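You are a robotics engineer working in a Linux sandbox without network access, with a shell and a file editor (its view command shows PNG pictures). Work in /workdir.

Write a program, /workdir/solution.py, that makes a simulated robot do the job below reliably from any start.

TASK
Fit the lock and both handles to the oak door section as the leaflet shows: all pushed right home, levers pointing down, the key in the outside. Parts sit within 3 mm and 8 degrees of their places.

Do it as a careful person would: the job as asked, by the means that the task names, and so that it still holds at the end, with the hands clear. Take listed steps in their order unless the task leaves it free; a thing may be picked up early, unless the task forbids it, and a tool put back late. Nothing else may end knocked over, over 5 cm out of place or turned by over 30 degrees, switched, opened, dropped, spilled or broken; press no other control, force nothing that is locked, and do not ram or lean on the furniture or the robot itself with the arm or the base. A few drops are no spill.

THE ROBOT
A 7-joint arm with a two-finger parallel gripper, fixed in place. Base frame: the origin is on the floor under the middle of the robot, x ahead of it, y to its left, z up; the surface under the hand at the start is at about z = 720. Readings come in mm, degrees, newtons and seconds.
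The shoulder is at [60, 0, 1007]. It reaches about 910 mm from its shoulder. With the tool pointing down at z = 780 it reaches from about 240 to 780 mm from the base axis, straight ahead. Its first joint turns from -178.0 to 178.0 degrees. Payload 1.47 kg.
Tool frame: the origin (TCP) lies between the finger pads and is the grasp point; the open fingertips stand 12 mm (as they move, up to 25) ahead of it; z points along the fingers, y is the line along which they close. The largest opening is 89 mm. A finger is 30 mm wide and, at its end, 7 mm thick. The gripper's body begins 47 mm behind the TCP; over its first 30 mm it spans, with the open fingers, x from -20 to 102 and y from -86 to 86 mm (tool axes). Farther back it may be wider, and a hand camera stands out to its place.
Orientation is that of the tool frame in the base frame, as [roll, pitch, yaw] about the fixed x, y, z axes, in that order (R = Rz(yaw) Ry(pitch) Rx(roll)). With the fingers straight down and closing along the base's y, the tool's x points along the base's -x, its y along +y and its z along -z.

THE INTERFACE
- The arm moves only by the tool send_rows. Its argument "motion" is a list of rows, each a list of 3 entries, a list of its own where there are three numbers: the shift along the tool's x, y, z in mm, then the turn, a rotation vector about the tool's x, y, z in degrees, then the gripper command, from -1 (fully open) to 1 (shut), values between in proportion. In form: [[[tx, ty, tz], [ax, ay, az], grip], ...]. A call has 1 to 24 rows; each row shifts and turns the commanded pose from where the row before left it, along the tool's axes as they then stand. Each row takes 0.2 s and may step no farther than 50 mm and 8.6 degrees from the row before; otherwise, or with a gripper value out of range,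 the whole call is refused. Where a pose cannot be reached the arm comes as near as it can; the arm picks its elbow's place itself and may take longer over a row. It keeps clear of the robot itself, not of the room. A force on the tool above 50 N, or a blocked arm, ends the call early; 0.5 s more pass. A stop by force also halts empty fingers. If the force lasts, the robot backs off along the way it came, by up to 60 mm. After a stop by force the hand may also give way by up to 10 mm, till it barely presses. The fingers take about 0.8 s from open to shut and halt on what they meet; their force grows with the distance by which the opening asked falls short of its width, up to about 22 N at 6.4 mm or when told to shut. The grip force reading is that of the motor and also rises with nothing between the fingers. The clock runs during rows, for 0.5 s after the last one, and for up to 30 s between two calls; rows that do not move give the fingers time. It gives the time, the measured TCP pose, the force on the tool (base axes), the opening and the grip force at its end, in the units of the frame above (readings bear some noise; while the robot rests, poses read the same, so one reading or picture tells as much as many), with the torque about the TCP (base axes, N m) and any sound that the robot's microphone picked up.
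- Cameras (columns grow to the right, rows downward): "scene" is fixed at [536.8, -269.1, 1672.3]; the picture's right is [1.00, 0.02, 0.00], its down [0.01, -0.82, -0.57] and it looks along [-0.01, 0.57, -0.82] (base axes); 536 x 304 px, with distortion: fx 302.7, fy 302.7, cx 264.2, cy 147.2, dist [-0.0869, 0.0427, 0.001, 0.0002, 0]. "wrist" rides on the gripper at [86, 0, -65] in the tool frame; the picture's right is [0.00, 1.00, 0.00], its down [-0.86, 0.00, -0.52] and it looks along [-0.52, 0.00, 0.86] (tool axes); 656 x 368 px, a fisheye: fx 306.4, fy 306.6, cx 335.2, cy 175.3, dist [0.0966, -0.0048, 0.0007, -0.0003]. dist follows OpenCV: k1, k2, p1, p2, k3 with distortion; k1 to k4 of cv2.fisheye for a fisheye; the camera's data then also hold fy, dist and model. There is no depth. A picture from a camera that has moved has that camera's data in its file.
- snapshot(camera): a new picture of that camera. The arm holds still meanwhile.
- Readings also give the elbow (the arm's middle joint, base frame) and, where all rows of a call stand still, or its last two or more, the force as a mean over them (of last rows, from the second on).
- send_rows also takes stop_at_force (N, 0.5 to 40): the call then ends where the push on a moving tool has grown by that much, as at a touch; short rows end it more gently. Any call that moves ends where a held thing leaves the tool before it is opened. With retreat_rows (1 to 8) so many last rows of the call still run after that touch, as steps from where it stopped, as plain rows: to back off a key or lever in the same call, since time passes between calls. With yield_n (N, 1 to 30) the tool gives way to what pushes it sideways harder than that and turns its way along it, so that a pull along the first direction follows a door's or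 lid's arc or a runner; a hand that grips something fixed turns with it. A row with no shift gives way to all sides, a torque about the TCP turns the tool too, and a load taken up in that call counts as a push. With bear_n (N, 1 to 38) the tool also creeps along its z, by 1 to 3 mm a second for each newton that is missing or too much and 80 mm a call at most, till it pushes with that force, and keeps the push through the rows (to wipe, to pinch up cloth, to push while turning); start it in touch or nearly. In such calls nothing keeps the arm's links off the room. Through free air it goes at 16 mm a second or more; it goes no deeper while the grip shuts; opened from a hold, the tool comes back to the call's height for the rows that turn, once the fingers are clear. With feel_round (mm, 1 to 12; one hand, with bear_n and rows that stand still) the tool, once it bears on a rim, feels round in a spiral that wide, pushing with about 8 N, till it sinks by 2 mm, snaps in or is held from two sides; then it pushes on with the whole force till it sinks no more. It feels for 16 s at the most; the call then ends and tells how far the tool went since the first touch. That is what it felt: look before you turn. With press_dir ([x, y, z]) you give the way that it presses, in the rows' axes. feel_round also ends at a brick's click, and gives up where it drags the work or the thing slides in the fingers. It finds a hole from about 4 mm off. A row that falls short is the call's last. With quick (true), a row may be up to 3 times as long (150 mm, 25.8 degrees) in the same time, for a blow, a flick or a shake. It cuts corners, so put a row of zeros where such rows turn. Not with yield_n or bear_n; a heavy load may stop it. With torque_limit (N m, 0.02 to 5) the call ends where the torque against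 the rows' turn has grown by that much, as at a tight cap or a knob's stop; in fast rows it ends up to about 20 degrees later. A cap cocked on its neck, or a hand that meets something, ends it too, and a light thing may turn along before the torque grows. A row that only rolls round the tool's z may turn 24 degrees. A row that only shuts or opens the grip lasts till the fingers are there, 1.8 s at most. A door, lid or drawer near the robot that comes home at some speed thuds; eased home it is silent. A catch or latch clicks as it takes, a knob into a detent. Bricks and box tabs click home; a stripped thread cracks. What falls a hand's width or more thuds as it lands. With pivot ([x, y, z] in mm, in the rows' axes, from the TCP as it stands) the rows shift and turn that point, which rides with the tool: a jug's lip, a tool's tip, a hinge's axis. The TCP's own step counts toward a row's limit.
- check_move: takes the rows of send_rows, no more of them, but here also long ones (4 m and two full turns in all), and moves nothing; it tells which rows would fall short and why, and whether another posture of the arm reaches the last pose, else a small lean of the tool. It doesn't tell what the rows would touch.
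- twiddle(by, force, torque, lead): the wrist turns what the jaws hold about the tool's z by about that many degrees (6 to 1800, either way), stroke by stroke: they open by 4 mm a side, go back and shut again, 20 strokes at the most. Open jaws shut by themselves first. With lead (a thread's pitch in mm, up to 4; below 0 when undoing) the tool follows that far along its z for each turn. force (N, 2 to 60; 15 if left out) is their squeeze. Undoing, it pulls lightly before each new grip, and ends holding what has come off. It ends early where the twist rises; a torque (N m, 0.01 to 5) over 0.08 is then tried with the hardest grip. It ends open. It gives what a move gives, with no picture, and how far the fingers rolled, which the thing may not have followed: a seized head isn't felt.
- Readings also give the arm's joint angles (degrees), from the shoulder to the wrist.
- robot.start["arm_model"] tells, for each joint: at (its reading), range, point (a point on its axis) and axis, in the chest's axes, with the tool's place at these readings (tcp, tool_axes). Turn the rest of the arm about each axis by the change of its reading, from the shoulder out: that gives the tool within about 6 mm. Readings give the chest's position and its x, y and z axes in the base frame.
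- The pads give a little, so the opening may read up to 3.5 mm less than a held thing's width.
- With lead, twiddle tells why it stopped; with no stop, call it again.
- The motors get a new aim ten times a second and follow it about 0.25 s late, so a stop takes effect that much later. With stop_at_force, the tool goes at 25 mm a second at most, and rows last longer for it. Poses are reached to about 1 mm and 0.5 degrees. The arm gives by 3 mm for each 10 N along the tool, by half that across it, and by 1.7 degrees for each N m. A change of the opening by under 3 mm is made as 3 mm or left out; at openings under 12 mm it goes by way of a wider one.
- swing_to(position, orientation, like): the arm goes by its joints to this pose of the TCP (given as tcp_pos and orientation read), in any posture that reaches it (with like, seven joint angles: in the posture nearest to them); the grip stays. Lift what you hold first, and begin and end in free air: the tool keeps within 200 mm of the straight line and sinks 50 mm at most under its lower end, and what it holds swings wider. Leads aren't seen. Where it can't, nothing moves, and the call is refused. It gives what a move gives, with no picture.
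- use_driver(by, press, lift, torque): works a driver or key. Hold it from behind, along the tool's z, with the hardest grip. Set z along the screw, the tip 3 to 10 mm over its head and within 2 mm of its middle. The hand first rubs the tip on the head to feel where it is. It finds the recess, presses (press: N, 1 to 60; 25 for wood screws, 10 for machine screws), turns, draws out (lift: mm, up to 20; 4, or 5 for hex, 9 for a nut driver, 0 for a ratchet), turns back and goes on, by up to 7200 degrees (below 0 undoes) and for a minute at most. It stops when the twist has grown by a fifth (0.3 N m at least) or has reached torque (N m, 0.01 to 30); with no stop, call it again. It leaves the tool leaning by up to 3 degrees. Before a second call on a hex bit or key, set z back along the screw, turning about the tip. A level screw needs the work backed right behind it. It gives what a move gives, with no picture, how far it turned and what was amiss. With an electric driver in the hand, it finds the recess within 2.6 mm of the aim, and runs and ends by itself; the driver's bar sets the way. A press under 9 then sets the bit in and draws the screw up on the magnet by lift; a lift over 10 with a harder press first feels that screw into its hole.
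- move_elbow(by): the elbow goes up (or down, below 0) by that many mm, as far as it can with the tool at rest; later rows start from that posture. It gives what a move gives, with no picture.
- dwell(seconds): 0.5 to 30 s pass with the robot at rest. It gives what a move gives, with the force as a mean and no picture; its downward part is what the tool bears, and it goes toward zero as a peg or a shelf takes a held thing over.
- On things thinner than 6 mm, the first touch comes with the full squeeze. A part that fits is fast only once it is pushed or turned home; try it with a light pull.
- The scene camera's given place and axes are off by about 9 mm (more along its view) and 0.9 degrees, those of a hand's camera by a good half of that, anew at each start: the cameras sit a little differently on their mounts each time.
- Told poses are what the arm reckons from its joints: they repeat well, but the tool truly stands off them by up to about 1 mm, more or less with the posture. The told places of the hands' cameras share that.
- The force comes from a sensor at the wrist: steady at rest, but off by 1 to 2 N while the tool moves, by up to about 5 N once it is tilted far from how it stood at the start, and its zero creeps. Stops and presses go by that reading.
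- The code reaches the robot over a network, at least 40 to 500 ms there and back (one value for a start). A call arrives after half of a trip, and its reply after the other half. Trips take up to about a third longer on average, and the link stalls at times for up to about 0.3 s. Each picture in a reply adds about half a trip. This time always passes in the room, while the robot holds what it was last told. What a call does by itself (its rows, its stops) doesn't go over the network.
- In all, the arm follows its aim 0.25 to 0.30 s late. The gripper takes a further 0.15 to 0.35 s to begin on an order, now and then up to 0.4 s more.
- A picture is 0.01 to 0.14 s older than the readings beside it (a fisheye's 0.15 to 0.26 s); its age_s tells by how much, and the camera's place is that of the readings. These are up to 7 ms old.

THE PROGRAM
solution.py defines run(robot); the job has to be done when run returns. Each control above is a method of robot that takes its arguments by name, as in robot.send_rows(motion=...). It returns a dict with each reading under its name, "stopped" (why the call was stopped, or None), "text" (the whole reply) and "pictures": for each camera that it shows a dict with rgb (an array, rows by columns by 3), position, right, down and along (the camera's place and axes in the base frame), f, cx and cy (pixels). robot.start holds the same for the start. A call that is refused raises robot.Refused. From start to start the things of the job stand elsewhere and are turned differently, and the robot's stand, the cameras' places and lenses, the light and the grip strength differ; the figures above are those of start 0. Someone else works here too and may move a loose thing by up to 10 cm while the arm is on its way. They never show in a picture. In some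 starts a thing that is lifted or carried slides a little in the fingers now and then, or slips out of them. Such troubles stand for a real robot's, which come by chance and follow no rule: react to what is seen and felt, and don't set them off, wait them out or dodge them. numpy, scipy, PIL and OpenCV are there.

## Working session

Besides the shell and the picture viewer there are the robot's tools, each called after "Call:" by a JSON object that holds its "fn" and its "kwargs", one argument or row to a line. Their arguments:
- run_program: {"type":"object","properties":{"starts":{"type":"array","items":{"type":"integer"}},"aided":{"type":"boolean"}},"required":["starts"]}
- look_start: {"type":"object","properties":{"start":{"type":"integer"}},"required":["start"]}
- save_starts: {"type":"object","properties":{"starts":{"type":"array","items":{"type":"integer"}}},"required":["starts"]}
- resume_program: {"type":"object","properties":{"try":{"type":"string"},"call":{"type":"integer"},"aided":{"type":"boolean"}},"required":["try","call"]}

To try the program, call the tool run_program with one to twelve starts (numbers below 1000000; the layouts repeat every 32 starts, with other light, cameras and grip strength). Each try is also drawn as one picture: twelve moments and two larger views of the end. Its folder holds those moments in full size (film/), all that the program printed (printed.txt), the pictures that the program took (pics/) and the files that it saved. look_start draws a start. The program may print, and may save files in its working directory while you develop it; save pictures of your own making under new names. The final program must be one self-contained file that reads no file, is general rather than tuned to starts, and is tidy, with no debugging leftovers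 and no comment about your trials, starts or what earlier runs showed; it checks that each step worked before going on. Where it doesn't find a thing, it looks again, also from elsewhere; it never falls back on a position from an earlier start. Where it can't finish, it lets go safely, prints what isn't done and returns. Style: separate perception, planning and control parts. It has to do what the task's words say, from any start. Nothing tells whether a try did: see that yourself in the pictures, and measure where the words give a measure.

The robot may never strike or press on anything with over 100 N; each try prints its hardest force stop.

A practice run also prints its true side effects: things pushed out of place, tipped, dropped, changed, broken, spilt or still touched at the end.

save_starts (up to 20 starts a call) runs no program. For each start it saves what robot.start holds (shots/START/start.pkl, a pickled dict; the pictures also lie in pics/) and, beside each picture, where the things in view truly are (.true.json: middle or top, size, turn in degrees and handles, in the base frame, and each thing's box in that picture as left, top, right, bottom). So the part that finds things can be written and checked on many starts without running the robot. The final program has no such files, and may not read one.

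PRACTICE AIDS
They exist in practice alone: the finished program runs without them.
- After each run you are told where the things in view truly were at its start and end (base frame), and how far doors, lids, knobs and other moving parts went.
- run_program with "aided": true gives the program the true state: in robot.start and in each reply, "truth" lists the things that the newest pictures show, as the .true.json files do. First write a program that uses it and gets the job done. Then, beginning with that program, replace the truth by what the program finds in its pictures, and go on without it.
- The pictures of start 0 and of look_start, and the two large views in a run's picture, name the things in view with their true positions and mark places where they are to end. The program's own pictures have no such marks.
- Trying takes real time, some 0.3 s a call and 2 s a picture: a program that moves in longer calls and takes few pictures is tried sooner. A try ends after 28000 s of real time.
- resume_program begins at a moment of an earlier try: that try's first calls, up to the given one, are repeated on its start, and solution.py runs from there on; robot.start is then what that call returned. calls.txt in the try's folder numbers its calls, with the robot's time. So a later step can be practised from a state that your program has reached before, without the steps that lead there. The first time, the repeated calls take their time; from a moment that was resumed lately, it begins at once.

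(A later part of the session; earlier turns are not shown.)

```bash
cd /workdir; cat src/models.py src/kinds.py src/kin.py src/arm.py
```

```text
# =============================================================================
# Models of the hand and of the things on the bench
# =============================================================================

FULL_OPENING = 88.8
BOARD_THICKNESS = 8.6
DOOR_HEIGHT = 190.0                 # from the bench to the door's upper edge


def fingertip(opening):
    """How far the fingertips stand ahead of the TCP; they swing on an arc."""
    return np.sqrt(55.0 ** 2 - (opening / 2 - 9) ** 2) - 30


def add_fingers(shape, opening):
    tip, pad = fingertip(opening), opening / 2
    for side in (-1, 1):
        shape.box(-15, 15, side * pad, side * (pad + 7.5), tip - 42, tip, edges=False)
        shape.box(-10.5, 10.5, side * (pad + 3), side * (pad + 13), tip - 42, tip - 11, edges=False)
        link = np.array([[pad + 3, tip - 44], [pad + 21, tip - 38], [pad + 50, tip - 68], [pad + 50, tip - 88], [10, -85]])
        shape.prism(link * (side, 1), -15, 15, ALONG_X, edges=False)
    return shape


@lru_cache(maxsize=None)
def fingers_shape(opening):
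    return add_fingers(Shape(), opening)


@lru_cache(maxsize=None)
def hand_shape(opening):
    """The whole hand; all but the fingers is some mm oversize."""
    shape = add_fingers(Shape(), opening)
    shape.box(-25, 25, -57, 57, -85, -44, edges=False).box(-42, 42, -54, 54, -160, -80, edges=False)
    shape.box(-63, -30, -30, 30, -130, -80, edges=False)
    shape.prism(arc((0, 0), 48, count=9)[:-1], -300, -160, edges=False)
    return shape.prism([[30, -142], [121, -113], [121, -57], [67, -57], [30, -112]], -20, 20, ALONG_Y, edges=False)


def keyhole(centre, radius, end, half):
    """The profile of a lock cylinder, its stem towards -x."""
    neck = np.degrees(np.arcsin(half / radius))
    return np.r_[arc(centre, radius, neck - 180, 180 - neck), [[end, centre[1] + half], [end, centre[1] - half]]]


def door_shape():
    """Origin on the upper edge; x towards the spindle's end, y from the outside to the inside."""
    shape = Shape(5).tint(YELLOW, (-110, 0, -20), (110, 0, -20), 16)
    shape.box(-119.7, 119.7, -22.1, 22.1, -115.2, 0).box(-120, 120, -22, 22, -180, -115, edges=False)
    shape.box(-135, 135, -64.8, 64.8, -DOOR_HEIGHT, -179.5).mark(rectangle(-95.5, 95.5, -11.2, 11.2), 0)
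    for side in (-1, 1):
        for outline in (arc((36, -50), 8.7), arc((17, -50), 3.25), arc((55, -50), 3.25), keyhole((-30, -50), 9.2, -55.3, 5.75)):
            shape.mark(outline, side * 22.1, ALONG_Y, 2.5)
        shape.mark(rectangle(-65.3, 5.3, -106.5, -88), side * 22.1, ALONG_Y)
        gusset = np.array([[22.1, -89.9], [31.9, -89.9], [60.5, -179.5], [22.1, -179.5]]) * (side, 1)
        shape.prism(gusset, 89.7, 112.2, ALONG_X).prism(gusset, -112.2, -89.7, ALONG_X)
    return shape


def board_shape(row):
    """A parts board with a lever block and two disc slots in a row at this y; origin on its top."""
    shape = Shape(5).tint(YELLOW, (-140, 0, 0), (140, 0, 0)).tint(YELLOW, (-60, -80, 0), (-60, 80, 0))
    shape.box(-154.8, 154.8, -89.9, 89.9, -BOARD_THICKNESS, 0).box(-124.8, -85.1, row - 19.8, row + 19.8, 0, 56.5)
    shape.mark(arc((-105, row), 10.3, 22.5, 382.5, 9), 56.5, spacing=2.5)
    for x in (20, 110):
        shape.box(x - 30.1, x + 30.1, row - 13.2, row + 13.2, 0, 12.2).mark(rectangle(x - 21.9, x + 21.9, row - 5.2, row + 5.2), 12.2)
    return shape


def lock_board_shape():
    return board_shape(-45).box(-49.7, 109.9, 33.8, 66.8, 0, 28).mark(rectangle(-40.8, 101, 42.2, 58.4), 28)


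def cylinder_board_shape():
    shape = board_shape(45).box(-44, -26, -56, -28, 0, 14.5, edges=False)
    for x0, x1, y in ((19, 61, -60), (19, 61, -20), (98, 128, -60), (98, 128, 0)):
        shape.box(x0, x1, y - 4, y + 4, 0, 17.5, edges=False)
    return shape


def leaflet_shape(depth, height):
    """A leaflet on its stand; origin on the bench, the printed side towards -y."""
    foot, top = -depth / 2, depth / 2 - 37
    shape = Shape(8).tint(GREY, (-200, 0, 1), (200, 0, 1))
    shape.prism([[foot, 0], [top, height], [top + 3, height - 2], [foot + 4, 0]], -210, 210, ALONG_X, edges=False)
    shape.box(-210, 210, foot, -foot, 0, 1.5, edges=False)
    shape.line([[-210, foot, 2], [-210, top, height], [210, top, height], [210, foot, 2], [-210, foot, 2]])
    shape.line([[-210, foot + 6, 2], [-210, -foot, 2], [210, -foot, 2], [210, foot + 6, 2]])
    rib = [[-foot - 10, 2], [foot + 0.72 * (top - foot) + 4, 0.72 * height], [foot + 5, 2]]
    for x in (-126, 126):
        shape.prism(rib, x - 1, x + 1, ALONG_X, edges=False).line(lift(np.array(rib[:2]), x, ALONG_X))
    return shape


def lock_shape():
    """Origin on the middle of the faceplate, the latch towards +x."""
    shape = Shape(4).tint(GREY, (-76, 0, -1), (-46, 0, -1), 5).tint(GREY, (4, 0, -1), (22, 0, -1), 5).tint(GREY, (66, 0, -1), (76, 0, -1), 2)
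    shape.tint(YELLOW, (38, 1, 5), (50, 1, 5), 6).box(-94.7, 94.7, -11, 11, -2.5, 0).box(-69.8, 69.8, -6.5, 6.5, -74, -2.5)
    shape.prism([[-6.3, 0], [6.3, 0], [6.3, 12.7], [2.5, 12.7]], 32, 56.2, ALONG_X).mark(rectangle(-38, -4.3, -4.9, 4.9), 0)
    return shape.mark(arc((-83.2, 0), 2.9), 0, spacing=2).mark(arc((83.2, 0), 2.9), 0, spacing=2)


def cylinder_shape():
    """Origin in the middle of the round part, the stem towards -x."""
    shape = Shape(2).tint(YELLOW, (-12, -25, 0), (-12, 25, 0), 16)
    shape.rod((0, 0), 8.27, -32.8, 32.8, ALONG_Y).box(-24.6, -6.7, -32.8, 32.8, -4.87, 4.87)
    for side in (-1, 1):
        shape.line(lift(arc((0, 0), 8.27, -140, 140), side * 4.7, ALONG_Y))
        shape.mark(rectangle(-6.25, 2.3, -1.1, 1.1), side * 32.8, ALONG_Y, 1)
    return shape


def spindle_shape():
    shape = Shape(4).tint(GREY, (0, -48, 0), (0, 48, 0), 12)
    section = np.concatenate([np.array([[4, -3.2], [4, 3.2]]) @ turn(Z, angle)[:2, :2].T for angle in range(0, 360, 90)])
    shape.prism(section, -53.8, 53.8, ALONG_Y, edges=False).box(-2.9, 2.9, -54.9, 54.9, -2.9, 2.9, edges=False)
    for plane, side in itertools.product((ALONG_Z, ALONG_Z @ turn(Y, 90)), (-1, 1)):
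        shape.mark(rectangle(-3.2, 3.2, -53.8, 53.8), side * 4, plane)
    for side in (-1, 1):
        shape.mark(rectangle(-2.9, 2.9, -2.9, 2.9), side * 54.9, ALONG_Y, 2)
    return shape


def plate_shape():
    shape = Shape(2.5).tint(GREY, (-12, 0, 15), (12, 0, 15), 6).tint(GREY, (-12, 0, -15), (12, 0, -15), 6)
    shape.rod((0, 0), 24.7, -4.8, 4.8, ALONG_Y)
    for y in (-4.8, 4.8):
        shape.mark(keyhole((7.6, 0), 9.45, -17, 6), y, ALONG_Y)
    return shape


def rose_shape():
    """Origin on the face that meets the door, the pegs towards +y."""
    shape = Shape(2.5).tint(GREY, (-12, -5, 15), (12, -5, 15), 6).tint(GREY, (-12, -5, -15), (12, -5, -15), 6)
    shape.rod((0, 0), 24.7, -9.8, 0, ALONG_Y)
    for x in (-19.2, 19.2):
        shape.rod((x, 0), 2.75, 0, 12.4, ALONG_Y)
    return shape.mark(arc((0, 0), 7.1), 0, ALONG_Y).mark(arc((0, 0), 7.1), -9.8, ALONG_Y)


def lever_shape():
    """Origin at the socket's mouth, which faces +y; the grip points along -z."""
    shape = Shape(3).tint(GREY, (0, -6, 0), (0, -50, 0), 5).tint(GREY, (0, -46.6, -12), (0, -46.6, -108), 10)
    shape.rod((0, 0), 9.3, -58.3, 0, ALONG_Y).rod((0, -46.6), 9.1, -114.5, -9.3, ALONG_Z, (True, False))
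    return shape.mark(rectangle(-4.4, 4.4, -4.4, 4.4), 0, ALONG_Y, 2)


def key_shape():
    """Origin at the shoulder, the blade towards +y."""
    corners = (((7, -5.5), 0), ((-7, -5.5), 90), ((-7, -21.4), 180), ((7, -21.4), 270))
    bow = np.concatenate([arc(centre, 5.45, angle, angle + 90, 4) for centre, angle in corners])
    shape = Shape(2).tint(RED, (-7, -6, 0), (-7, -21, 0)).tint(RED, (7, -6, 0), (7, -21, 0)).prism(bow, -3.9, 3.9, edges=False)
    for z in (-3.9, 3.9):
        shape.mark(bow, z).mark(arc((0, -19.7), 2.1), z)
    shape.box(-4.3, 4.4, 0, 25.4, -1, 1, edges=False).line([[4.5, 0, 0], [4.5, 4, 0]])
    return shape.line([[-4.3, 0, 0], [-4.3, 22.4, 0], [0, 25.4, 0]])
class Kind:
    """A kind of thing: its shape, how it may lie, and where it belongs in the door.

    twins are turns that leave the shape as it is, doubts are moves after which it looks much the same.
    A part goes in along entry, in its own frame, on or into its anchor; a through part may go either way.
    A wheel can stand anywhere on its rim.
    """

    def __init__(self, name, shape, attitudes=(np.eye(4),), twins=(), doubts=(), homes=(), holders=None,
                 entry=Y, anchor=None, through=False, wheel=False):
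        self.name, self.shape, self.attitudes, self.doubts, self.homes = name, shape, attitudes, doubts, homes
        self.twins, self.holders = [np.eye(4), *twins], holders or {}
        self.entry, self.anchor, self.through, self.wheel = entry, anchor, through, wheel

    @cached_property
    def rests(self):
        return resting(self.shape, self.attitudes, np.clip(600 / self.shape.radius, 5, 15))

    def levelled(self, T):
        """The poses near T in which the thing rests as it does on a level top or in a holder."""
        ups = np.array([twin[:3, :3] @ attitude[2, :3] for attitude in (*self.attitudes, np.eye(4)) for twin in self.twins])
        if self.wheel:
            ups = np.r_[ups[np.abs(ups[:, 1]) > 0.1], [unit(T[2, :3] * (1, 0, 1))]]
        swings = np.cross(np.unique(ups[ups @ T[2, :3] > 0.96].round(4), axis=0), T[2, :3])
        return [T @ shift(self.shape.centre) @ twist([0, 0, 0, *np.degrees(swing)]) @ shift(-self.shape.centre) for swing in swings]


def both_faces(home):
    """A home on the door's outside, and the one opposite."""
    return [home, shift(home[:3, 3] * (1, -1, 1)) @ turn(Z, 180)]


def either_way(axis, *lengths):
    return [shift(sign * length * axis) for length in lengths for sign in (-1, 1)]


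def common_holders(row):
    """Poses, on a board, of parts in the holders that both boards have."""
    return {LEVER: [shift(-105, row, 115) @ turn(Z, a) @ shift(0, 46.6, 0) for a in range(0, 360, 15)],
            PLATE: [shift(20, row, 25.4) @ turn(Z, a) for a in (0, 180)],
            ROSE: [shift(110, row, 25.4) @ turn(Z, a) @ shift(0, 4.9, 0) for a in (0, 180)]}


LOCK = Kind("lock", lock_shape(), [np.eye(4), turn(X, 86.5), turn(X, -86.5)], doubts=[turn(Z, 180)], homes=[np.eye(4)], entry=-Z)
CYLINDER = Kind("cylinder", cylinder_shape(), [turn(Y, -8)], [turn(X, 180)], homes=[shift(-30, 0, -50)], through=True)
SPINDLE = Kind("spindle", spindle_shape(), doubts=either_way(Y, 5), homes=[shift(36, 0, -50)], through=True,
               twins=[turn(Z, a) @ turn(Y, b) for a in (0, 180) for b in (0, 90, 180, 270)][1:])
PLATE = Kind("keyhole plate", plate_shape(), [turn(X, 90), *(turn(Y, a) for a in range(-90, 91, 45))], [turn(X, 180)],
             [turn(Y, a) for a in range(45, 360, 45)], [shift(-38, -27, -50), shift(-38, 27, -50) @ turn(X, 180)],
             anchor=CYLINDER, wheel=True)
ROSE = Kind("rose", rose_shape(), [turn(X, 90), turn(X, -60), *(turn(Y, a) for a in range(0, 180, 45))], [turn(Y, 180)],
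            [shift(0, -9.8, 0) @ turn(Z, 180), *(turn(Y, a) for a in range(30, 180, 30))], both_faces(shift(36, -22, -50)),
            wheel=True)
LEVER = Kind("lever", lever_shape(), [turn(Y, 90), turn(Y, -90)], homes=both_faces(shift(36, -32, -50)),
             doubts=either_way(Y, 7) + either_way(Z, 7, 15), anchor=SPINDLE)
KEY = Kind("key", key_shape(), twins=[turn(Y, 180)], homes=[shift(-32, -33, -50)], anchor=CYLINDER)
PARTS = LOCK, LEVER, CYLINDER, SPINDLE, KEY, PLATE, ROSE       # the easiest to tell apart come first

DOOR = Kind("door", door_shape(), doubts=[turn(Z, 180), *either_way(X, 12, 24)])
BOARDS = (Kind("lock board", lock_board_shape(),
               holders={**common_holders(-45), LOCK: [shift(30, 50, 74) @ turn(Z, a) for a in (0, 180)]}),
          Kind("cylinder board", cylinder_board_shape(),
               holders={**common_holders(45), CYLINDER: [shift(48.1, -40, 22.8)], SPINDLE: [shift(115, -30, 18.4)],
                        KEY: [shift(-35, -26.7, 18.6)]}))
LEAFLETS = tuple(Kind("leaflet", leaflet_shape(*size), doubts=either_way(Y, 12, 25)) for size in ((235, 236), (193, 265)))


class Item(Thing):
    """A thing of a known kind, with how well the last pictures bore it out, and its home once it is fitted."""

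    def __init__(self, kind, T):
        super().__init__(kind.shape, T)
        self.kind, self.support, self.home = kind, 0.0, None
# =============================================================================
# Planning: the arm's postures
# =============================================================================

WRIST_LENGTH = 247.0                # from the wrist's centre to the TCP


class Kinematics:
    """The arm's joint chain, worked for many postures at once."""

    def __init__(self, start):
        model, chest = start["arm_model"], np.array(start["chest position"], float)
        self.zero = np.array(model["at"], float)
        self.low, self.high = np.array(model["range"], float).T
        self.points = chest + np.array(model["point"], float)
        self.axes = unit(model["axis"])
        self.crosses = np.array([np.cross(np.eye(3), axis) for axis in self.axes])
        axes = np.array(model["tool_axes"], float)
        self.tool = frame(chest + np.array(model["tcp"], float), axes[0], axes[2])
        self.shoulder = self.points[0]

    def forward(self, q):
        """Tool poses, and each joint's point and axis, for postures q (n x 7)."""
        angles = np.radians(np.atleast_2d(q) - self.zero).T[..., None, None]
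        steps = np.tile(np.eye(4), (*angles.shape[:2], 1, 1))
        steps[..., :3, :3] += np.sin(angles) * self.crosses[:, None] + (1 - np.cos(angles)) * (self.crosses @ self.crosses)[:, None]
        steps[..., :3, 3] = self.points[:, None] - np.einsum("jnab,jb->jna", steps[..., :3, :3], self.points)
        chain = np.array(list(itertools.accumulate(steps, np.matmul)))
        points, axes = (np.einsum("jnab,jb->nja", chain[..., :3, :3], vectors) for vectors in (self.points, self.axes))
        return chain[-1] @ self.tool, points + chain[..., :3, 3].swapaxes(0, 1), axes

    def seed(self, T):
        """Elbow-up postures that face the poses T."""
        wrist = T[:, :3, 3] - WRIST_LENGTH * T[:, :3, 2] - self.shoulder
        q = np.tile([0.0, 20, 0, 75, 0, 75, 0], (len(T), 1))
        q[:, 0] = np.degrees(np.arctan2(wrist[:, 1], wrist[:, 0]))
        base = self.forward(q)[0]
        swing = Rotation.from_matrix(base[:, :3, :3].transpose(0, 2, 1) @ T[:, :3, :3]).as_quat()
        q[:, 6] = np.clip(wrap(2 * np.degrees(np.arctan2(swing[:, 2], swing[:, 3]))), -165, 165)
        return q

    def inverse(self, T, q=None, rounds=40):
        """Postures for the poses T with the elbow kept up, and whether each pose is reached."""
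        T = np.asarray(T).reshape(-1, 4, 4)
        q = self.seed(T) if q is None else np.array(np.broadcast_to(q, (len(T), 7)))
        for _ in range(rounds):
            now, points, axes = self.forward(q)
            miss = np.c_[(T[:, :3, 3] - now[:, :3, 3]) / 300,
                         Rotation.from_matrix(T[:, :3, :3] @ now[:, :3, :3].transpose(0, 2, 1)).as_rotvec()]
            if np.abs(miss).max() < 2e-4 and np.abs(q[:, 2]).max() < 1:
                break
            J = np.concatenate([np.cross(axes, now[:, None, :3, 3] - points) / 300, axes], 2).transpose(0, 2, 1)
            pull = np.zeros_like(q)
            pull[:, 2] = -0.3 * np.radians(q[:, 2])
            rest = miss - (J @ pull[:, :, None])[:, :, 0]
            step = pull + (J.transpose(0, 2, 1) @ np.linalg.solve(J @ J.transpose(0, 2, 1) + 4e-4 * np.eye(6),
                                                                 rest[:, :, None]))[:, :, 0]
            step *= np.minimum(1, 0.35 / np.abs(step).max(1, keepdims=True).clip(1e-9))
            q = np.clip(q + np.degrees(step), self.low + 3, self.high - 3)
        return q, (np.linalg.norm(miss[:, :3], axis=1) < 0.004) & (np.linalg.norm(miss[:, 3:], axis=1) < 0.005)
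# =============================================================================
# Control: the arm, the hand and the hand camera
# =============================================================================

MOST_ROWS = 24


class Setback(Exception):
    """A step went wrong in a way that calls for a new look and a new plan."""


def told_pose(reply):
    return pose(Rotation.from_euler("xyz", reply["orientation"], degrees=True).as_matrix(), reply["tcp_pos"])


class Arm:
    """Moves the tool and keeps track of it: tool is where it is, goal where the motors were last told to take it."""

    def __init__(self, robot):
        self.robot, self.opening = robot, FULL_OPENING
        self.note(robot.start)
        view = robot.start["pictures"]["wrist"]
        self.mount = Mount(inv(self.tool) @ frame(view["position"], view["right"], view["along"]))

    def note(self, reply, goal=None, trust=0.0):
        """Take in the readings. A goal that was followed is kept, but drawn towards the measured pose by trust."""
        self.tool, self.q = told_pose(reply), np.array(reply["joint angles"], float)
        self.width, self.force = max(0.0, reply["width"]), np.array(reply["wrist_force"], float)
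        followed = goal is not None and not reply["stopped"] and np.all(np.less(gap_between(goal, self.tool), (2.5, 1.0)))
        self.goal = blend(goal, self.tool, trust) if followed else self.tool

    def send(self, poses, **options):
        """One call through these poses; whether it ran to its end.

        The robot takes shifts in tenths of a mm, and its joints stick in short steps.
        """
        rows, goal = [], self.goal
        for T in poses:
            step = untwist(inv(goal) @ T)
            rows.append([step[:3].round(1).tolist(), step[3:].round(2).tolist(), 1 - 2 * self.opening / FULL_OPENING])
            goal = goal @ twist(rows[-1][0] + rows[-1][1])
        reply = self.robot.send_rows(motion=rows, **options)
        self.note(reply, None if "bear_n" in options else goal, 0.35 * (max(np.linalg.norm(row[0]) for row in rows) > 2))
        return not reply["stopped"]

    def follow(self, poses, **options):
        """Lead the tool through the poses and let it come to rest; whether it got there."""
        poses = [T for A, B in zip([self.goal, *poses], [*poses, poses[-1]]) for T in in_steps(A, B, 44, 7.5)]
        while poses:
            poses[:1] = in_steps(self.goal, poses[0], 48, 8.3)
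            batch, poses = poses[:MOST_ROWS], poses[MOST_ROWS:]
            if not self.send(batch, **options) or gap_between(self.tool, batch[-1])[0] > 20:
                return False
        return True

    def swing(self, goal, q):
        """Go by the joints to the goal, in the posture q, unless that is refused."""
        with contextlib.suppress(self.robot.Refused):
            angles = Rotation.from_matrix(goal[:3, :3]).as_euler("xyz", degrees=True)
            self.note(self.robot.swing_to(position=goal[:3, 3].tolist(), orientation=angles.tolist(), like=q.tolist()))

    def slide(self, goal, step, force=None):
        """Go straight to the goal in steps of this length, or until the push grows by force."""
        return self.follow(in_steps(self.goal, goal, step, 3), **({"stop_at_force": force} if force else {}))

    def touch_down(self, reach, force):
        """Sink by small steps until the tool is pushed up with this force; its pose then, or None."""
        start, unloaded = self.goal, self.force[2]
        for depth in np.arange(0.5, reach, 0.5):
            self.send([raised(start, -depth * Z)])
            if self.force[2] - unloaded > force:
                return self.tool
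        return None

    def feel_in(self, way, width, force):
        """Bear on a rim along the way, feel round for the hole, and push on into it."""
        self.send([self.goal] * 2, bear_n=force, feel_round=width, press_dir=(way @ self.tool[:3, :3]).tolist())

    def open_to(self, opening):
        if abs(opening - self.opening) > 0.5:
            self.opening = min(opening, FULL_OPENING)
            self.send([self.goal])
            self.send([self.goal])

    def picture(self):
        return Picture(self.robot.snapshot(camera="wrist")["pictures"]["wrist"], self.tool, self.width, self.mount)
```

```bash
cd /workdir; cat src/grips.py src/geo.py src/debug.py; cat build.py rt.py
```

```text
# =============================================================================
# Planning: ways to hold each kind of part, and how it goes into the door
# =============================================================================

PAD_HALF = 15.0
FEELS = [(0, 0, 0), (0.7, 0, 0), (-0.7, 0, 0), (0, 0.7, 0), (0, -0.7, 0), (0, 0, 2), (0, 0, -2),
         (1.4, 0, 0), (-1.4, 0, 0), (1.0, 1.0, 0), (-1.0, -1.0, 0), (1.0, -1.0, 0), (-1.0, 1.0, 0)]     # sideways, upwards, roll


class Contact:
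    """Where the pads touch a part: along a line on either side of a point, on flat or on round faces."""

    def __init__(self, point, closing, line, length, width, flat):
        self.point, self.closing, self.line = np.array(point, float), closing, line
        self.length, self.width, self.flat = length, width, flat

    def grips(self, approach, leans, offsets, depths, cost=0.0, exact=True):
        """Grips whose pads cover enough of the line: turned about the closing axis, moved sideways, and more or less deep."""
        spots = np.linspace(-0.5, 0.5, 21)[:, None] * self.length * self.line
        spots = spots + np.array([-1, 1])[:, None, None] * (0 if self.flat else 2.5) * np.cross(self.closing, self.line)
        for lean, offset, depth in itertools.product(leans, offsets, depths):
            ahead = apply(turn(self.closing, lean), approach)
            side = unit(np.cross(self.closing, ahead))
            covered = np.all((np.abs(spots @ side - offset) < PAD_HALF - 0.5) & (spots @ ahead < depth - 0.3), 0)
            cover = covered.mean() * self.length / min(self.length, 24)
            place = self.point + offset * side - (fingertip(self.width) - depth) * ahead
            for sign in (1, -1) if cover > 0.55 else ():
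                yield Grip(self, frame(place, sign * side, ahead), cost + 2 * max(0, 1 - cover) + max(0, 7 - depth) / 15, exact)

    def corner_grips(self, approach, leans, dip, cost=0.0, exact=True):
        """Leaning grips for a part that lies flat: the pads' lowest corner goes no deeper than dip."""
        for lean in leans:
            ahead = apply(turn(self.closing, lean), approach)
            side = unit(np.cross(self.closing, ahead))
            corner = dip * approach + np.sign(lean) * np.cross(self.closing, approach) * -1.2
            place = self.point + corner - np.sign(side @ approach) * PAD_HALF * side - fingertip(self.width) * ahead
            for sign in (1, -1):
                yield Grip(self, frame(place, sign * side, ahead), cost + abs(lean) / 60, exact)

    def seated(self, held):
        """The part's pose in the tool frame once the pads have centred and squared it."""
        axis = held[:3, :3] @ (self.closing if self.flat else self.line)
        square = np.sign(axis[1]) * Y if self.flat else unit(axis * (1, 0, 1))
        point, swing = apply(held, self.point), np.cross(axis, square)
        return shift(point * (1, 0, 1)) @ turn(unit(swing), np.degrees(np.linalg.norm(swing))) @ shift(-point) @ held


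class Grip:
    """The tool's pose in a part's frame. Only exact grips serve to fit the part; the others just move it."""

    def __init__(self, contact, tool, cost=0.0, exact=True):
        self.contact, self.tool, self.cost, self.exact, self.width = contact, tool, cost, exact, contact.width


def lock_grips():
    for x in (0, -15, 12):
        faceplate = Contact((x, 0, -1.2), Y, X, 60, 22, True)
        yield from faceplate.grips(-Z, range(-45, 46, 15), [0], [8], abs(x) / 30)
        for skew in (-12, -7, 7, 12):
            yield from faceplate.grips(apply(turn(X, skew), -Z), (-15, 0, 15), [0], [8], abs(x) / 30 + abs(skew) / 8, False)
        for approach in (Y, -Y):
            yield from Contact((x, 0, -37), Z, X, 60, 74, True).grips(approach, (-12, 0, 12), [0], (2, 4), abs(x) / 30, False)


def cylinder_grips():
    for approach, end in itertools.product((Z, -Z), (-1, 1)):
        contact = Contact((-8.2, end * 22.8, 0), X, Y, 20, 32.8, False)
        yield from contact.grips(approach, range(-30, 31, 10), (-7, -4.5, 0, 4.5, 7), (3, 4, 6))


def spindle_grips():
    for roll in (0, 90, 180, 270):
        closing, approach = apply(turn(Y, roll), [X, -Z])
        yield from Contact((0, 0, 0), closing, Y, 60, 7.8, True).grips(approach, range(-33, 34, 11), [0], (2.5, 7))


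def disc_grips(middle):
    for roll in range(0, 360, 10):
        closing, approach = apply(turn(Y, roll), [X, -Z])
        contact = Contact((0, middle, 0), closing, Y, 9.7, 49.4, False)
        yield from contact.grips(approach, range(-60, 61, 15), (-11.5, -9, 0, 9, 11.5), (4, 7))
        for face in (Y, -Y):
            yield from contact.grips(face, [0], [0], [3.6], exact=False)
            yield from contact.corner_grips(face, (-36, -30, -24, -15, 15, 24, 30, 36), 3.6, 0.5)


def lever_grips():
    for y in (-40, -36, -44):
        yield from Contact((0, y, 0), X, Y, 36, 18.6, True).grips(-Z, range(-30, 31, 10), [0], (20, 12), abs(y + 40) / 20)
    for z, face, roll in itertools.product((-40, -32, -50, -62), (0, 180), (0, -8, 8, -16, 16, -28, 28)):
        closing, approach = apply(turn(Z, face + roll), [Y, -X])
        contact, cost = Contact((0, -46.6, z), closing, Z, 60, 18.2, False), abs(z + 40) / 20 + abs(roll) / 40
        yield from contact.grips(approach, [0], [0], (6, 4), cost, False)
        for dip in (7.6, 6.2):
            yield from contact.corner_grips(approach, (-45, -38, -31, -24, -15, 15), dip, cost + (7.6 - dip) / 3, False)


def key_grips():
    for approach in (Z, -Z):
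        yield from Contact((0, -13.5, 0), X, Y, 16, 24.8, True).grips(approach, range(-30, 31, 10), (-5, 5), (2.5, 7))


class Fitting:
    """How a kind of part is put into the door.

    It first meets something when depth short of home. It may be let go when most_short from home and
    pushed on, with the fingers open by straddle, at its back. Its leading end lies front ahead of its
    origin and reaches down by sole; if that end is a pair of pegs, they stand so far to either side.
    """

    def __init__(self, grips, depth, most_short, back, front=0.0, sole=0.0, straddle=0, pegs=0.0):
        self.grips, self.depth, self.most_short, self.back = list(grips), depth, most_short, np.array(back, float)
        self.front, self.sole, self.straddle, self.pegs = front, sole, straddle, pegs


FITTINGS = {LOCK: Fitting(lock_grips(), 74, 34, (12, 0, 0)),
            CYLINDER: Fitting(cylinder_grips(), 55, 16, (-8, -33, 0), 33, 8.5),
            SPINDLE: Fitting(spindle_grips(), 77, 44, (0, -55, 0), 55, 4),
            PLATE: Fitting(disc_grips(0), 11, 3, (0, -5, 0), 5, 25, 41),
            ROSE: Fitting(disc_grips(-4.9), 33, 4, (0, -10, 0), 12.5, 2.75, 24, 19.2),
            LEVER: Fitting(lever_grips(), 23, 3, (0, -58.3, 0), 0, 9.5),
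            KEY: Fitting(key_grips(), 25.4, 2, (0, -26.9, 0), 25.4, 1)}
STEPS = (LOCK,), (CYLINDER, SPINDLE), (PLATE, ROSE), (LEVER,), (KEY,)      # the leaflet's order
import contextlib
import copy
import itertools
from collections import Counter
from functools import cached_property, lru_cache

import cv2
import numpy as np
from scipy.spatial.distance import cdist
from scipy.spatial.transform import Rotation

# =============================================================================
# Geometry: poses are 4x4 matrices, lengths are mm, angles are degrees
# =============================================================================

X, Y, Z = np.eye(3)


def unit(v):
    v = np.asarray(v, float)
    return v / np.maximum(np.linalg.norm(v, axis=-1, keepdims=True), 1e-12)


def pose(rotation=np.eye(3), position=(0, 0, 0)):
    T = np.zeros((4, 4))
    T[:3, :3], T[:3, 3], T[3, 3] = rotation, position, 1
    return T


def shift(x, y=None, z=None):
    return pose(position=x if y is None else (x, y, z))


def turn(axis, angle):
    return pose(cv2.Rodrigues(np.radians(angle) * np.asarray(axis, float))[0])


def twist(step):
    """The pose given by a shift and a rotation vector."""
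    return pose(cv2.Rodrigues(np.radians(np.asarray(step[3:6], float)))[0], step[:3])


def untwist(T):
    return np.r_[T[:3, 3], Rotation.from_matrix(T[:3, :3]).as_rotvec(degrees=True)]


def inv(T):
    return pose(T[:3, :3].T, -T[:3, :3].T @ T[:3, 3])


def apply(T, points):
    return np.asarray(points, float) @ T[:3, :3].T + T[:3, 3]


def frame(position, x, z):
    """The pose with this z axis whose x axis lies as near to x as it can."""
    z = unit(z)
    y = unit(np.cross(z, x))
    return pose(np.c_[np.cross(y, z), y, z], position)


def gap_between(A, B):
    """Distance and angle between two poses."""
    step = untwist(inv(A) @ B)
    return np.linalg.norm(step[:3]), np.linalg.norm(step[3:])


def blend(A, B, share):
    return A @ twist(untwist(inv(A) @ B) * share)


def heading(v):
    return np.degrees(np.arctan2(v[1], v[0]))


def level(angle):
    """The level unit vector with this heading."""
    return np.array([np.cos(np.radians(angle)), np.sin(np.radians(angle)), 0.0])


def wrap(angle):
    return (angle + 180.0) % 360.0 - 180.0


# ---------------- development harness ----------------
import pickle, time, base64, traceback, zlib
np.set_printoptions(suppress=True, linewidth=200, precision=1)
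class G: trace=None; calls=0; truth=[]; shots=[]; job=None; t0=0; log=None; clock=0; text=''
def L(*a):
    print(f'[{G.calls}]',*a,file=G.log,flush=True)
class Counting:
    def __init__(s,r): s.r=r; s.start=r.start; s.Refused=r.Refused
    def __getattr__(s,n):
        f=getattr(s.r,n)
        def g(**k):
            rep=f(**k); G.calls+=1; G.clock=rep.get('clock',G.clock)
            if n=='snapshot':
                G.truth=rep.get('truth') or []; G.view={a:b for a,b in rep['pictures']['wrist'].items() if a!='rgb'}
            else:
                G.text=rep['text']; G.trace is not None and G.trace.append(f"{rep['tcp_pos'][2]%10:.1f}/{rep['wrist_force'][2]:.1f}"); ex=[l for l in G.text.split('\n') if any(w in l for w in('sound','hear','click','thud'))]
                if (rep['stopped'] and 'as much as was asked' not in rep['stopped']) or ex: L('   stop:',str(rep['stopped']).replace('stopped in ','').replace('the force on the tool changed by as much as was asked','F').replace('; the commanded pose now lies on the row\'s line, as far along as the tool got','')[:110],'F',np.array(rep['wrist_force']),ex)
            return rep
        return g
ALLK=(DOOR,)+BOARDS+LEAFLETS+PARTS
NAMES={'lock':'sash lock','cylinder':'lock cylinder','spindle':'square spindle','keyhole plate':'keyhole plate','rose':'lever rose','lever':'steel lever','key':'door key'}
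def terr(item):
    e=[item.centre-x['centre'] for x in G.truth if x['name']==NAMES.get(item.kind.name,item.kind.name)]
    return min(e,key=np.linalg.norm) if e else None
def tdepth(i):
    e=terr(Item(i.kind,G.job.scene.home_of(i))); return '' if e is None else f'{-e@G.job.scene.home_of(i)[:3,:3]@i.kind.entry:.1f}'
def state(job):
    sc=job.scene
    return dict(items=[(ALLK.index(i.kind),i.T,i.support,i.home) for i in sc.items],mount=job.arm.mount.T,opening=job.arm.opening,calls=G.calls,tool=job.arm.tool)
def wrapm(cls,name,before=None,after=None):
    f=getattr(cls,name)
    def g(*a,**k):
        t=time.process_time(); b=before(*a,**k) if before else None
        r=f(*a,**k)
        if after: after(r,b,time.process_time()-t,*a,**k)
        return r
    setattr(cls,name,g)
def dl(T): return apply(inv(G.job.scene.foot),T[:3,3]).round()
def desc(m):
    if m is None: return 'NONE'
    f=lambda s:f"{steepness(s.tool):.0f}/{wrap(heading(s.tool[:,0])-heading(s.tool[:3,3]-(60,0,0))):.0f} {s.cost:.1f}" if s else '-'
    return f"{'HOME%d'%m.site.home if m.site.home is not None else 'st'+str(dl(m.site.T))} c{m.cost:.1f} take {f(m.take)} leave {f(m.leave)} sh{m.leave.short:.0f}"
def _pic(r,b,t,arm):
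    if len(G.shots)%10==9: save()
    G.shots.append(dict(G.view,call=G.calls,T=arm.tool,width=arm.width,truth=G.truth,state=state(G.job),held=G.job.load and G.job.load.part in G.job.scene.items and (G.job.scene.items.index(G.job.load.part),G.job.load.held)))
wrapm(Arm,'picture',None,_pic)
def _adv(job,part):
    G.states[G.calls]=dict(state(job),bench=job.scene.bench); save()
    L(f'== {part.kind.name} at {dl(shift(part.centre))} clock {G.clock:.0f} cpu {time.process_time():.0f} wall {time.time()-G.t0:.0f}')
wrapm(Job,'advance',_adv)
wrapm(Job,'survey',None,lambda r,b,t,job:L('survey',f'door {job.scene.door.T[:3,3]} {job.scene.door.support:.2f}',' '.join(f'{i.kind.name[:4]} {i.support:.2f}' for i in job.scene.items[1:]),f'{t:.0f}s'))
wrapm(Scene,'review',lambda sc,*a:{i:i.T for i in sc.items},lambda r,b,t,sc,P,*a:L(' review',len(P),' '.join(f"{i.kind.name[:6]} {i.support:.2f} d{np.linalg.norm(apply(T,i.shape.centre)-i.centre):.1f}/{gap_between(T,i.T)[1]:.0f}"+(' GONE' if i in r else '') for i,T in b.items() if T is not i.T),f'{t:.0f}s'))
wrapm(Scene,'find_missing',lambda sc,*a:list(sc.items),lambda r,b,t,sc,*a:L(' found',' '.join(f'{i.kind.name[:6]} {i.support:.2f} {dl(shift(i.centre))}' for i in sc.items if i not in b),f'{t:.0f}s'))
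wrapm(Planner,'next_move',None,lambda r,b,t,pl,part,grip=None,stops=2,at=None:at is None and L(' plan',desc(r),f'{t:.0f}s'))
wrapm(Planner,'carry_on',None,lambda r,b,t,*a:L(' carry',desc(r)))
wrapm(Planner,'route',None,lambda r,b,t,*a:(r is None or t>2) and L(' route',r and len(r),f'{t:.0f}s'))
wrapm(Scene,'confirm',lambda sc,p,pic:p.T,lambda r,b,t,sc,p,pic:L(f' confirm {p.support:.2f}',untwist(inv(b)@p.T),'err',terr(p)))
def _see(r,b,t,ld,v):
    it=Item(ld.part.kind,G.job.arm.tool@ld.held); e=terr(it)
    L(f' held {ld.part.support:.2f} w{G.job.arm.width:.1f}',untwist(inv(b)@ld.held),'err',None if e is None else e@G.job.scene.door.T[:3,:3],'SLID' if r else '')
wrapm(Load,'see',lambda ld,v:ld.held,_see)
def _td(r,b,t,arm,reach,force):
    L(f'  touch {force}',None if r is None else f'{b[2,3]-r[2,3]:.2f}',' '.join(G.trace) if G.verbose>1 else ''); G.trace=None
def _td0(arm,*a): G.trace=[]; return arm.tool
wrapm(Arm,'touch_down',_td0,_td)
wrapm(Job,'aim',None,lambda r,b,t,job,site:L('  aim',(r-site.T)[:3,3]@job.scene.door.T[:3,:3],untwist(inv(site.T)@r)[3:]))
wrapm(Scene,'register',lambda sc,pic,base:pic.tool,lambda r,b,t,sc,pic,base:base is not None and G.verbose and L('  reg',(r-b)[:3,3]@sc.door.T[:3,:3]))
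wrapm(Scene,'target',None,lambda r,b,t,sc,p,site,pic:p.kind.anchor and site.home is not None and L('  anchor',(r-site.T)[:3,3]@sc.door.T[:3,:3]))
wrapm(Job,'lead',None,lambda r,b,t,job,T,site,short,*a:(abs(r-short)>0.8 or a[0]==1.2 or short==site.depth+4) and L(f'  lead {short:.1f} -> {r:.1f} F',job.arm.force@job.scene.door.T[:3,:3],'off',(T-site.T)[:3,3]@job.scene.door.T[:3,:3]))
wrapm(Job,'push',lambda job,p,w,f:L(' push',p.kind.name,f))
wrapm(Arm,'slide',None,lambda r,b,t,arm,goal,step,force=None:not r and not G.job.load and L(f'  slide stop {gap_between(arm.tool,goal)[0]:.1f} short F',arm.force@G.job.scene.door.T[:3,:3]))
wrapm(Job,'pick',None,lambda r,b,t,job,*a:L(' picked F',job.arm.force))
def _insp(r,b,t,sc,P):
    L(' inspect',len(P),' '.join(f"{i.kind.name[:6]}{i.home} {i.support:.2f} {untwist(inv(sc.home_of(i))@i.T)[:3]@i.kind.entry:.1f}({tdepth(i)})" for i,T in b.items() if T is not i.T),'PROUD',[p.kind.name for p in r],'LOST',[i.kind.name for i in b if i not in sc.items],f'{t:.0f}s')
wrapm(Scene,'inspect',lambda sc,*a:{i:i.T for i in sc.fitted()},_insp)
def _init(s,*a):
    Exception.__init__(s,*a); L('SETBACK',*a)
Setback.__init__=_init
def save(): pickle.dump(dict(shots=G.shots,states=G.states,start=G.start),open('dev.pkl','wb'))
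def run(robot):
    G.t0=time.time(); G.log=open('log.txt','w'); G.states={}; G.verbose=1; G.shots=[]; G.calls=0
    robot=Counting(robot)
    if RESUME:
        R=pickle.loads(zlib.decompress(base64.b64decode(RESUME))); robot.start=dict(robot.start,**R['start']); G.calls=R['calls']
    G.start={k:robot.start[k] for k in('arm_model','chest position')}; G.start['pictures']={'wrist':{k:v for k,v in robot.start['pictures']['wrist'].items() if k!='rgb'}}
    if RESUME and 'tcp_pos' not in robot.start: robot.start.update(robot.r.send_rows(motion=[[[0,0,0],[0,0,0],1-2*R['opening']/FULL_OPENING]]),pictures=G.start['pictures']); G.calls+=1
    job=G.job=Job(robot)
    if RESUME:
        sc=job.scene; job.arm.mount.T=R['mount']; job.arm.opening=R['opening']; sc.bench=R['bench']
        for k,T,s,h in R['items']: i=Item(ALLK[k],T); i.support=s; i.home=h; sc.items.append(i)
        sc.door=sc.items[0]; sc.put_up_walls(); job.survey=lambda:None
    if STOP is not None:
        global STEPS
        STEPS=STEPS[:STOP]
    try: job.run()
    except Exception: L(traceback.format_exc()); print(traceback.format_exc()[-200:])
    finally: L(f'END clock {G.clock:.0f} cpu {time.process_time():.0f} wall {time.time()-G.t0:.0f}'); save()
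import sys,pickle,base64,zlib
# build.py final | build.py dev [stop=N] [run=DIR call=N]
MODS='geo shape models cam fit kinds scene kin grips plan arm job'.split()
src='\n\n'.join(open(f'src/{m}.py').read().rstrip('\n')+'\n' for m in MODS)
kw=dict(a.split('=') for a in sys.argv[2:])
if sys.argv[1]=='dev':
    res=None
    if 'run' in kw:
        D=pickle.load(open(f"runs/{kw['run']}/dev.pkl",'rb')); R=dict(D['states'][int(kw['call'])],start=D['start'])
        R['bench']=R['bench'].round(1)
        res=base64.b64encode(zlib.compress(pickle.dumps(R))).decode()
    src+=f"\nRESUME={res!r}\nSTOP={kw.get('stop')}\n"+open('src/debug.py').read()
    if 'extra' in kw: src+=open(kw['extra']).read()
open('solution.py','w').write(src)
from ov import *
def at(run,call):
    D=load_run(run); s=[s for s in D['shots'] if s['call']==call][0]; st=dict(s['state'],bench=D['states'][max(k for k in D['states'] if k<=call)]['bench'])
    D['states'][call]=st; sc,pl,st=scene_at(D,call); part=s['held'] and sc.items[s['held'][0]]
    return D,s,sc,pl,part
def why(pl,start,goal,width,ob,load):
    q=pl.postures([start]); print('start',q,'gap',pl.gap(start,width,ob,30,load),'goal',pl.postures([goal]),pl.gap(goal,width,ob,30,load))
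    f=pl.is_free
    def g(poses,opening,obstacles,load):
        q,r=pl.postures(poses); P=refined(poses,4); needs=np.clip(0.15*np.minimum(*runs_to_ends(P))-1,-0.5,20)
        gs=np.array([pl.gap(T,opening,obstacles,25,load) for T in P]); k=np.argmin(gs-needs)
        print(len(poses),'arm',round(pl.arm_gap(q[r],obstacles,30),1),'worst',k,len(P),round(gs[k],1),round(needs[k],1),P[k][:3,3]); return f(poses,opening,obstacles,load)
    pl.is_free=g; print(pl.route(start,q[0][0],goal,width,ob,load) is not None)
```

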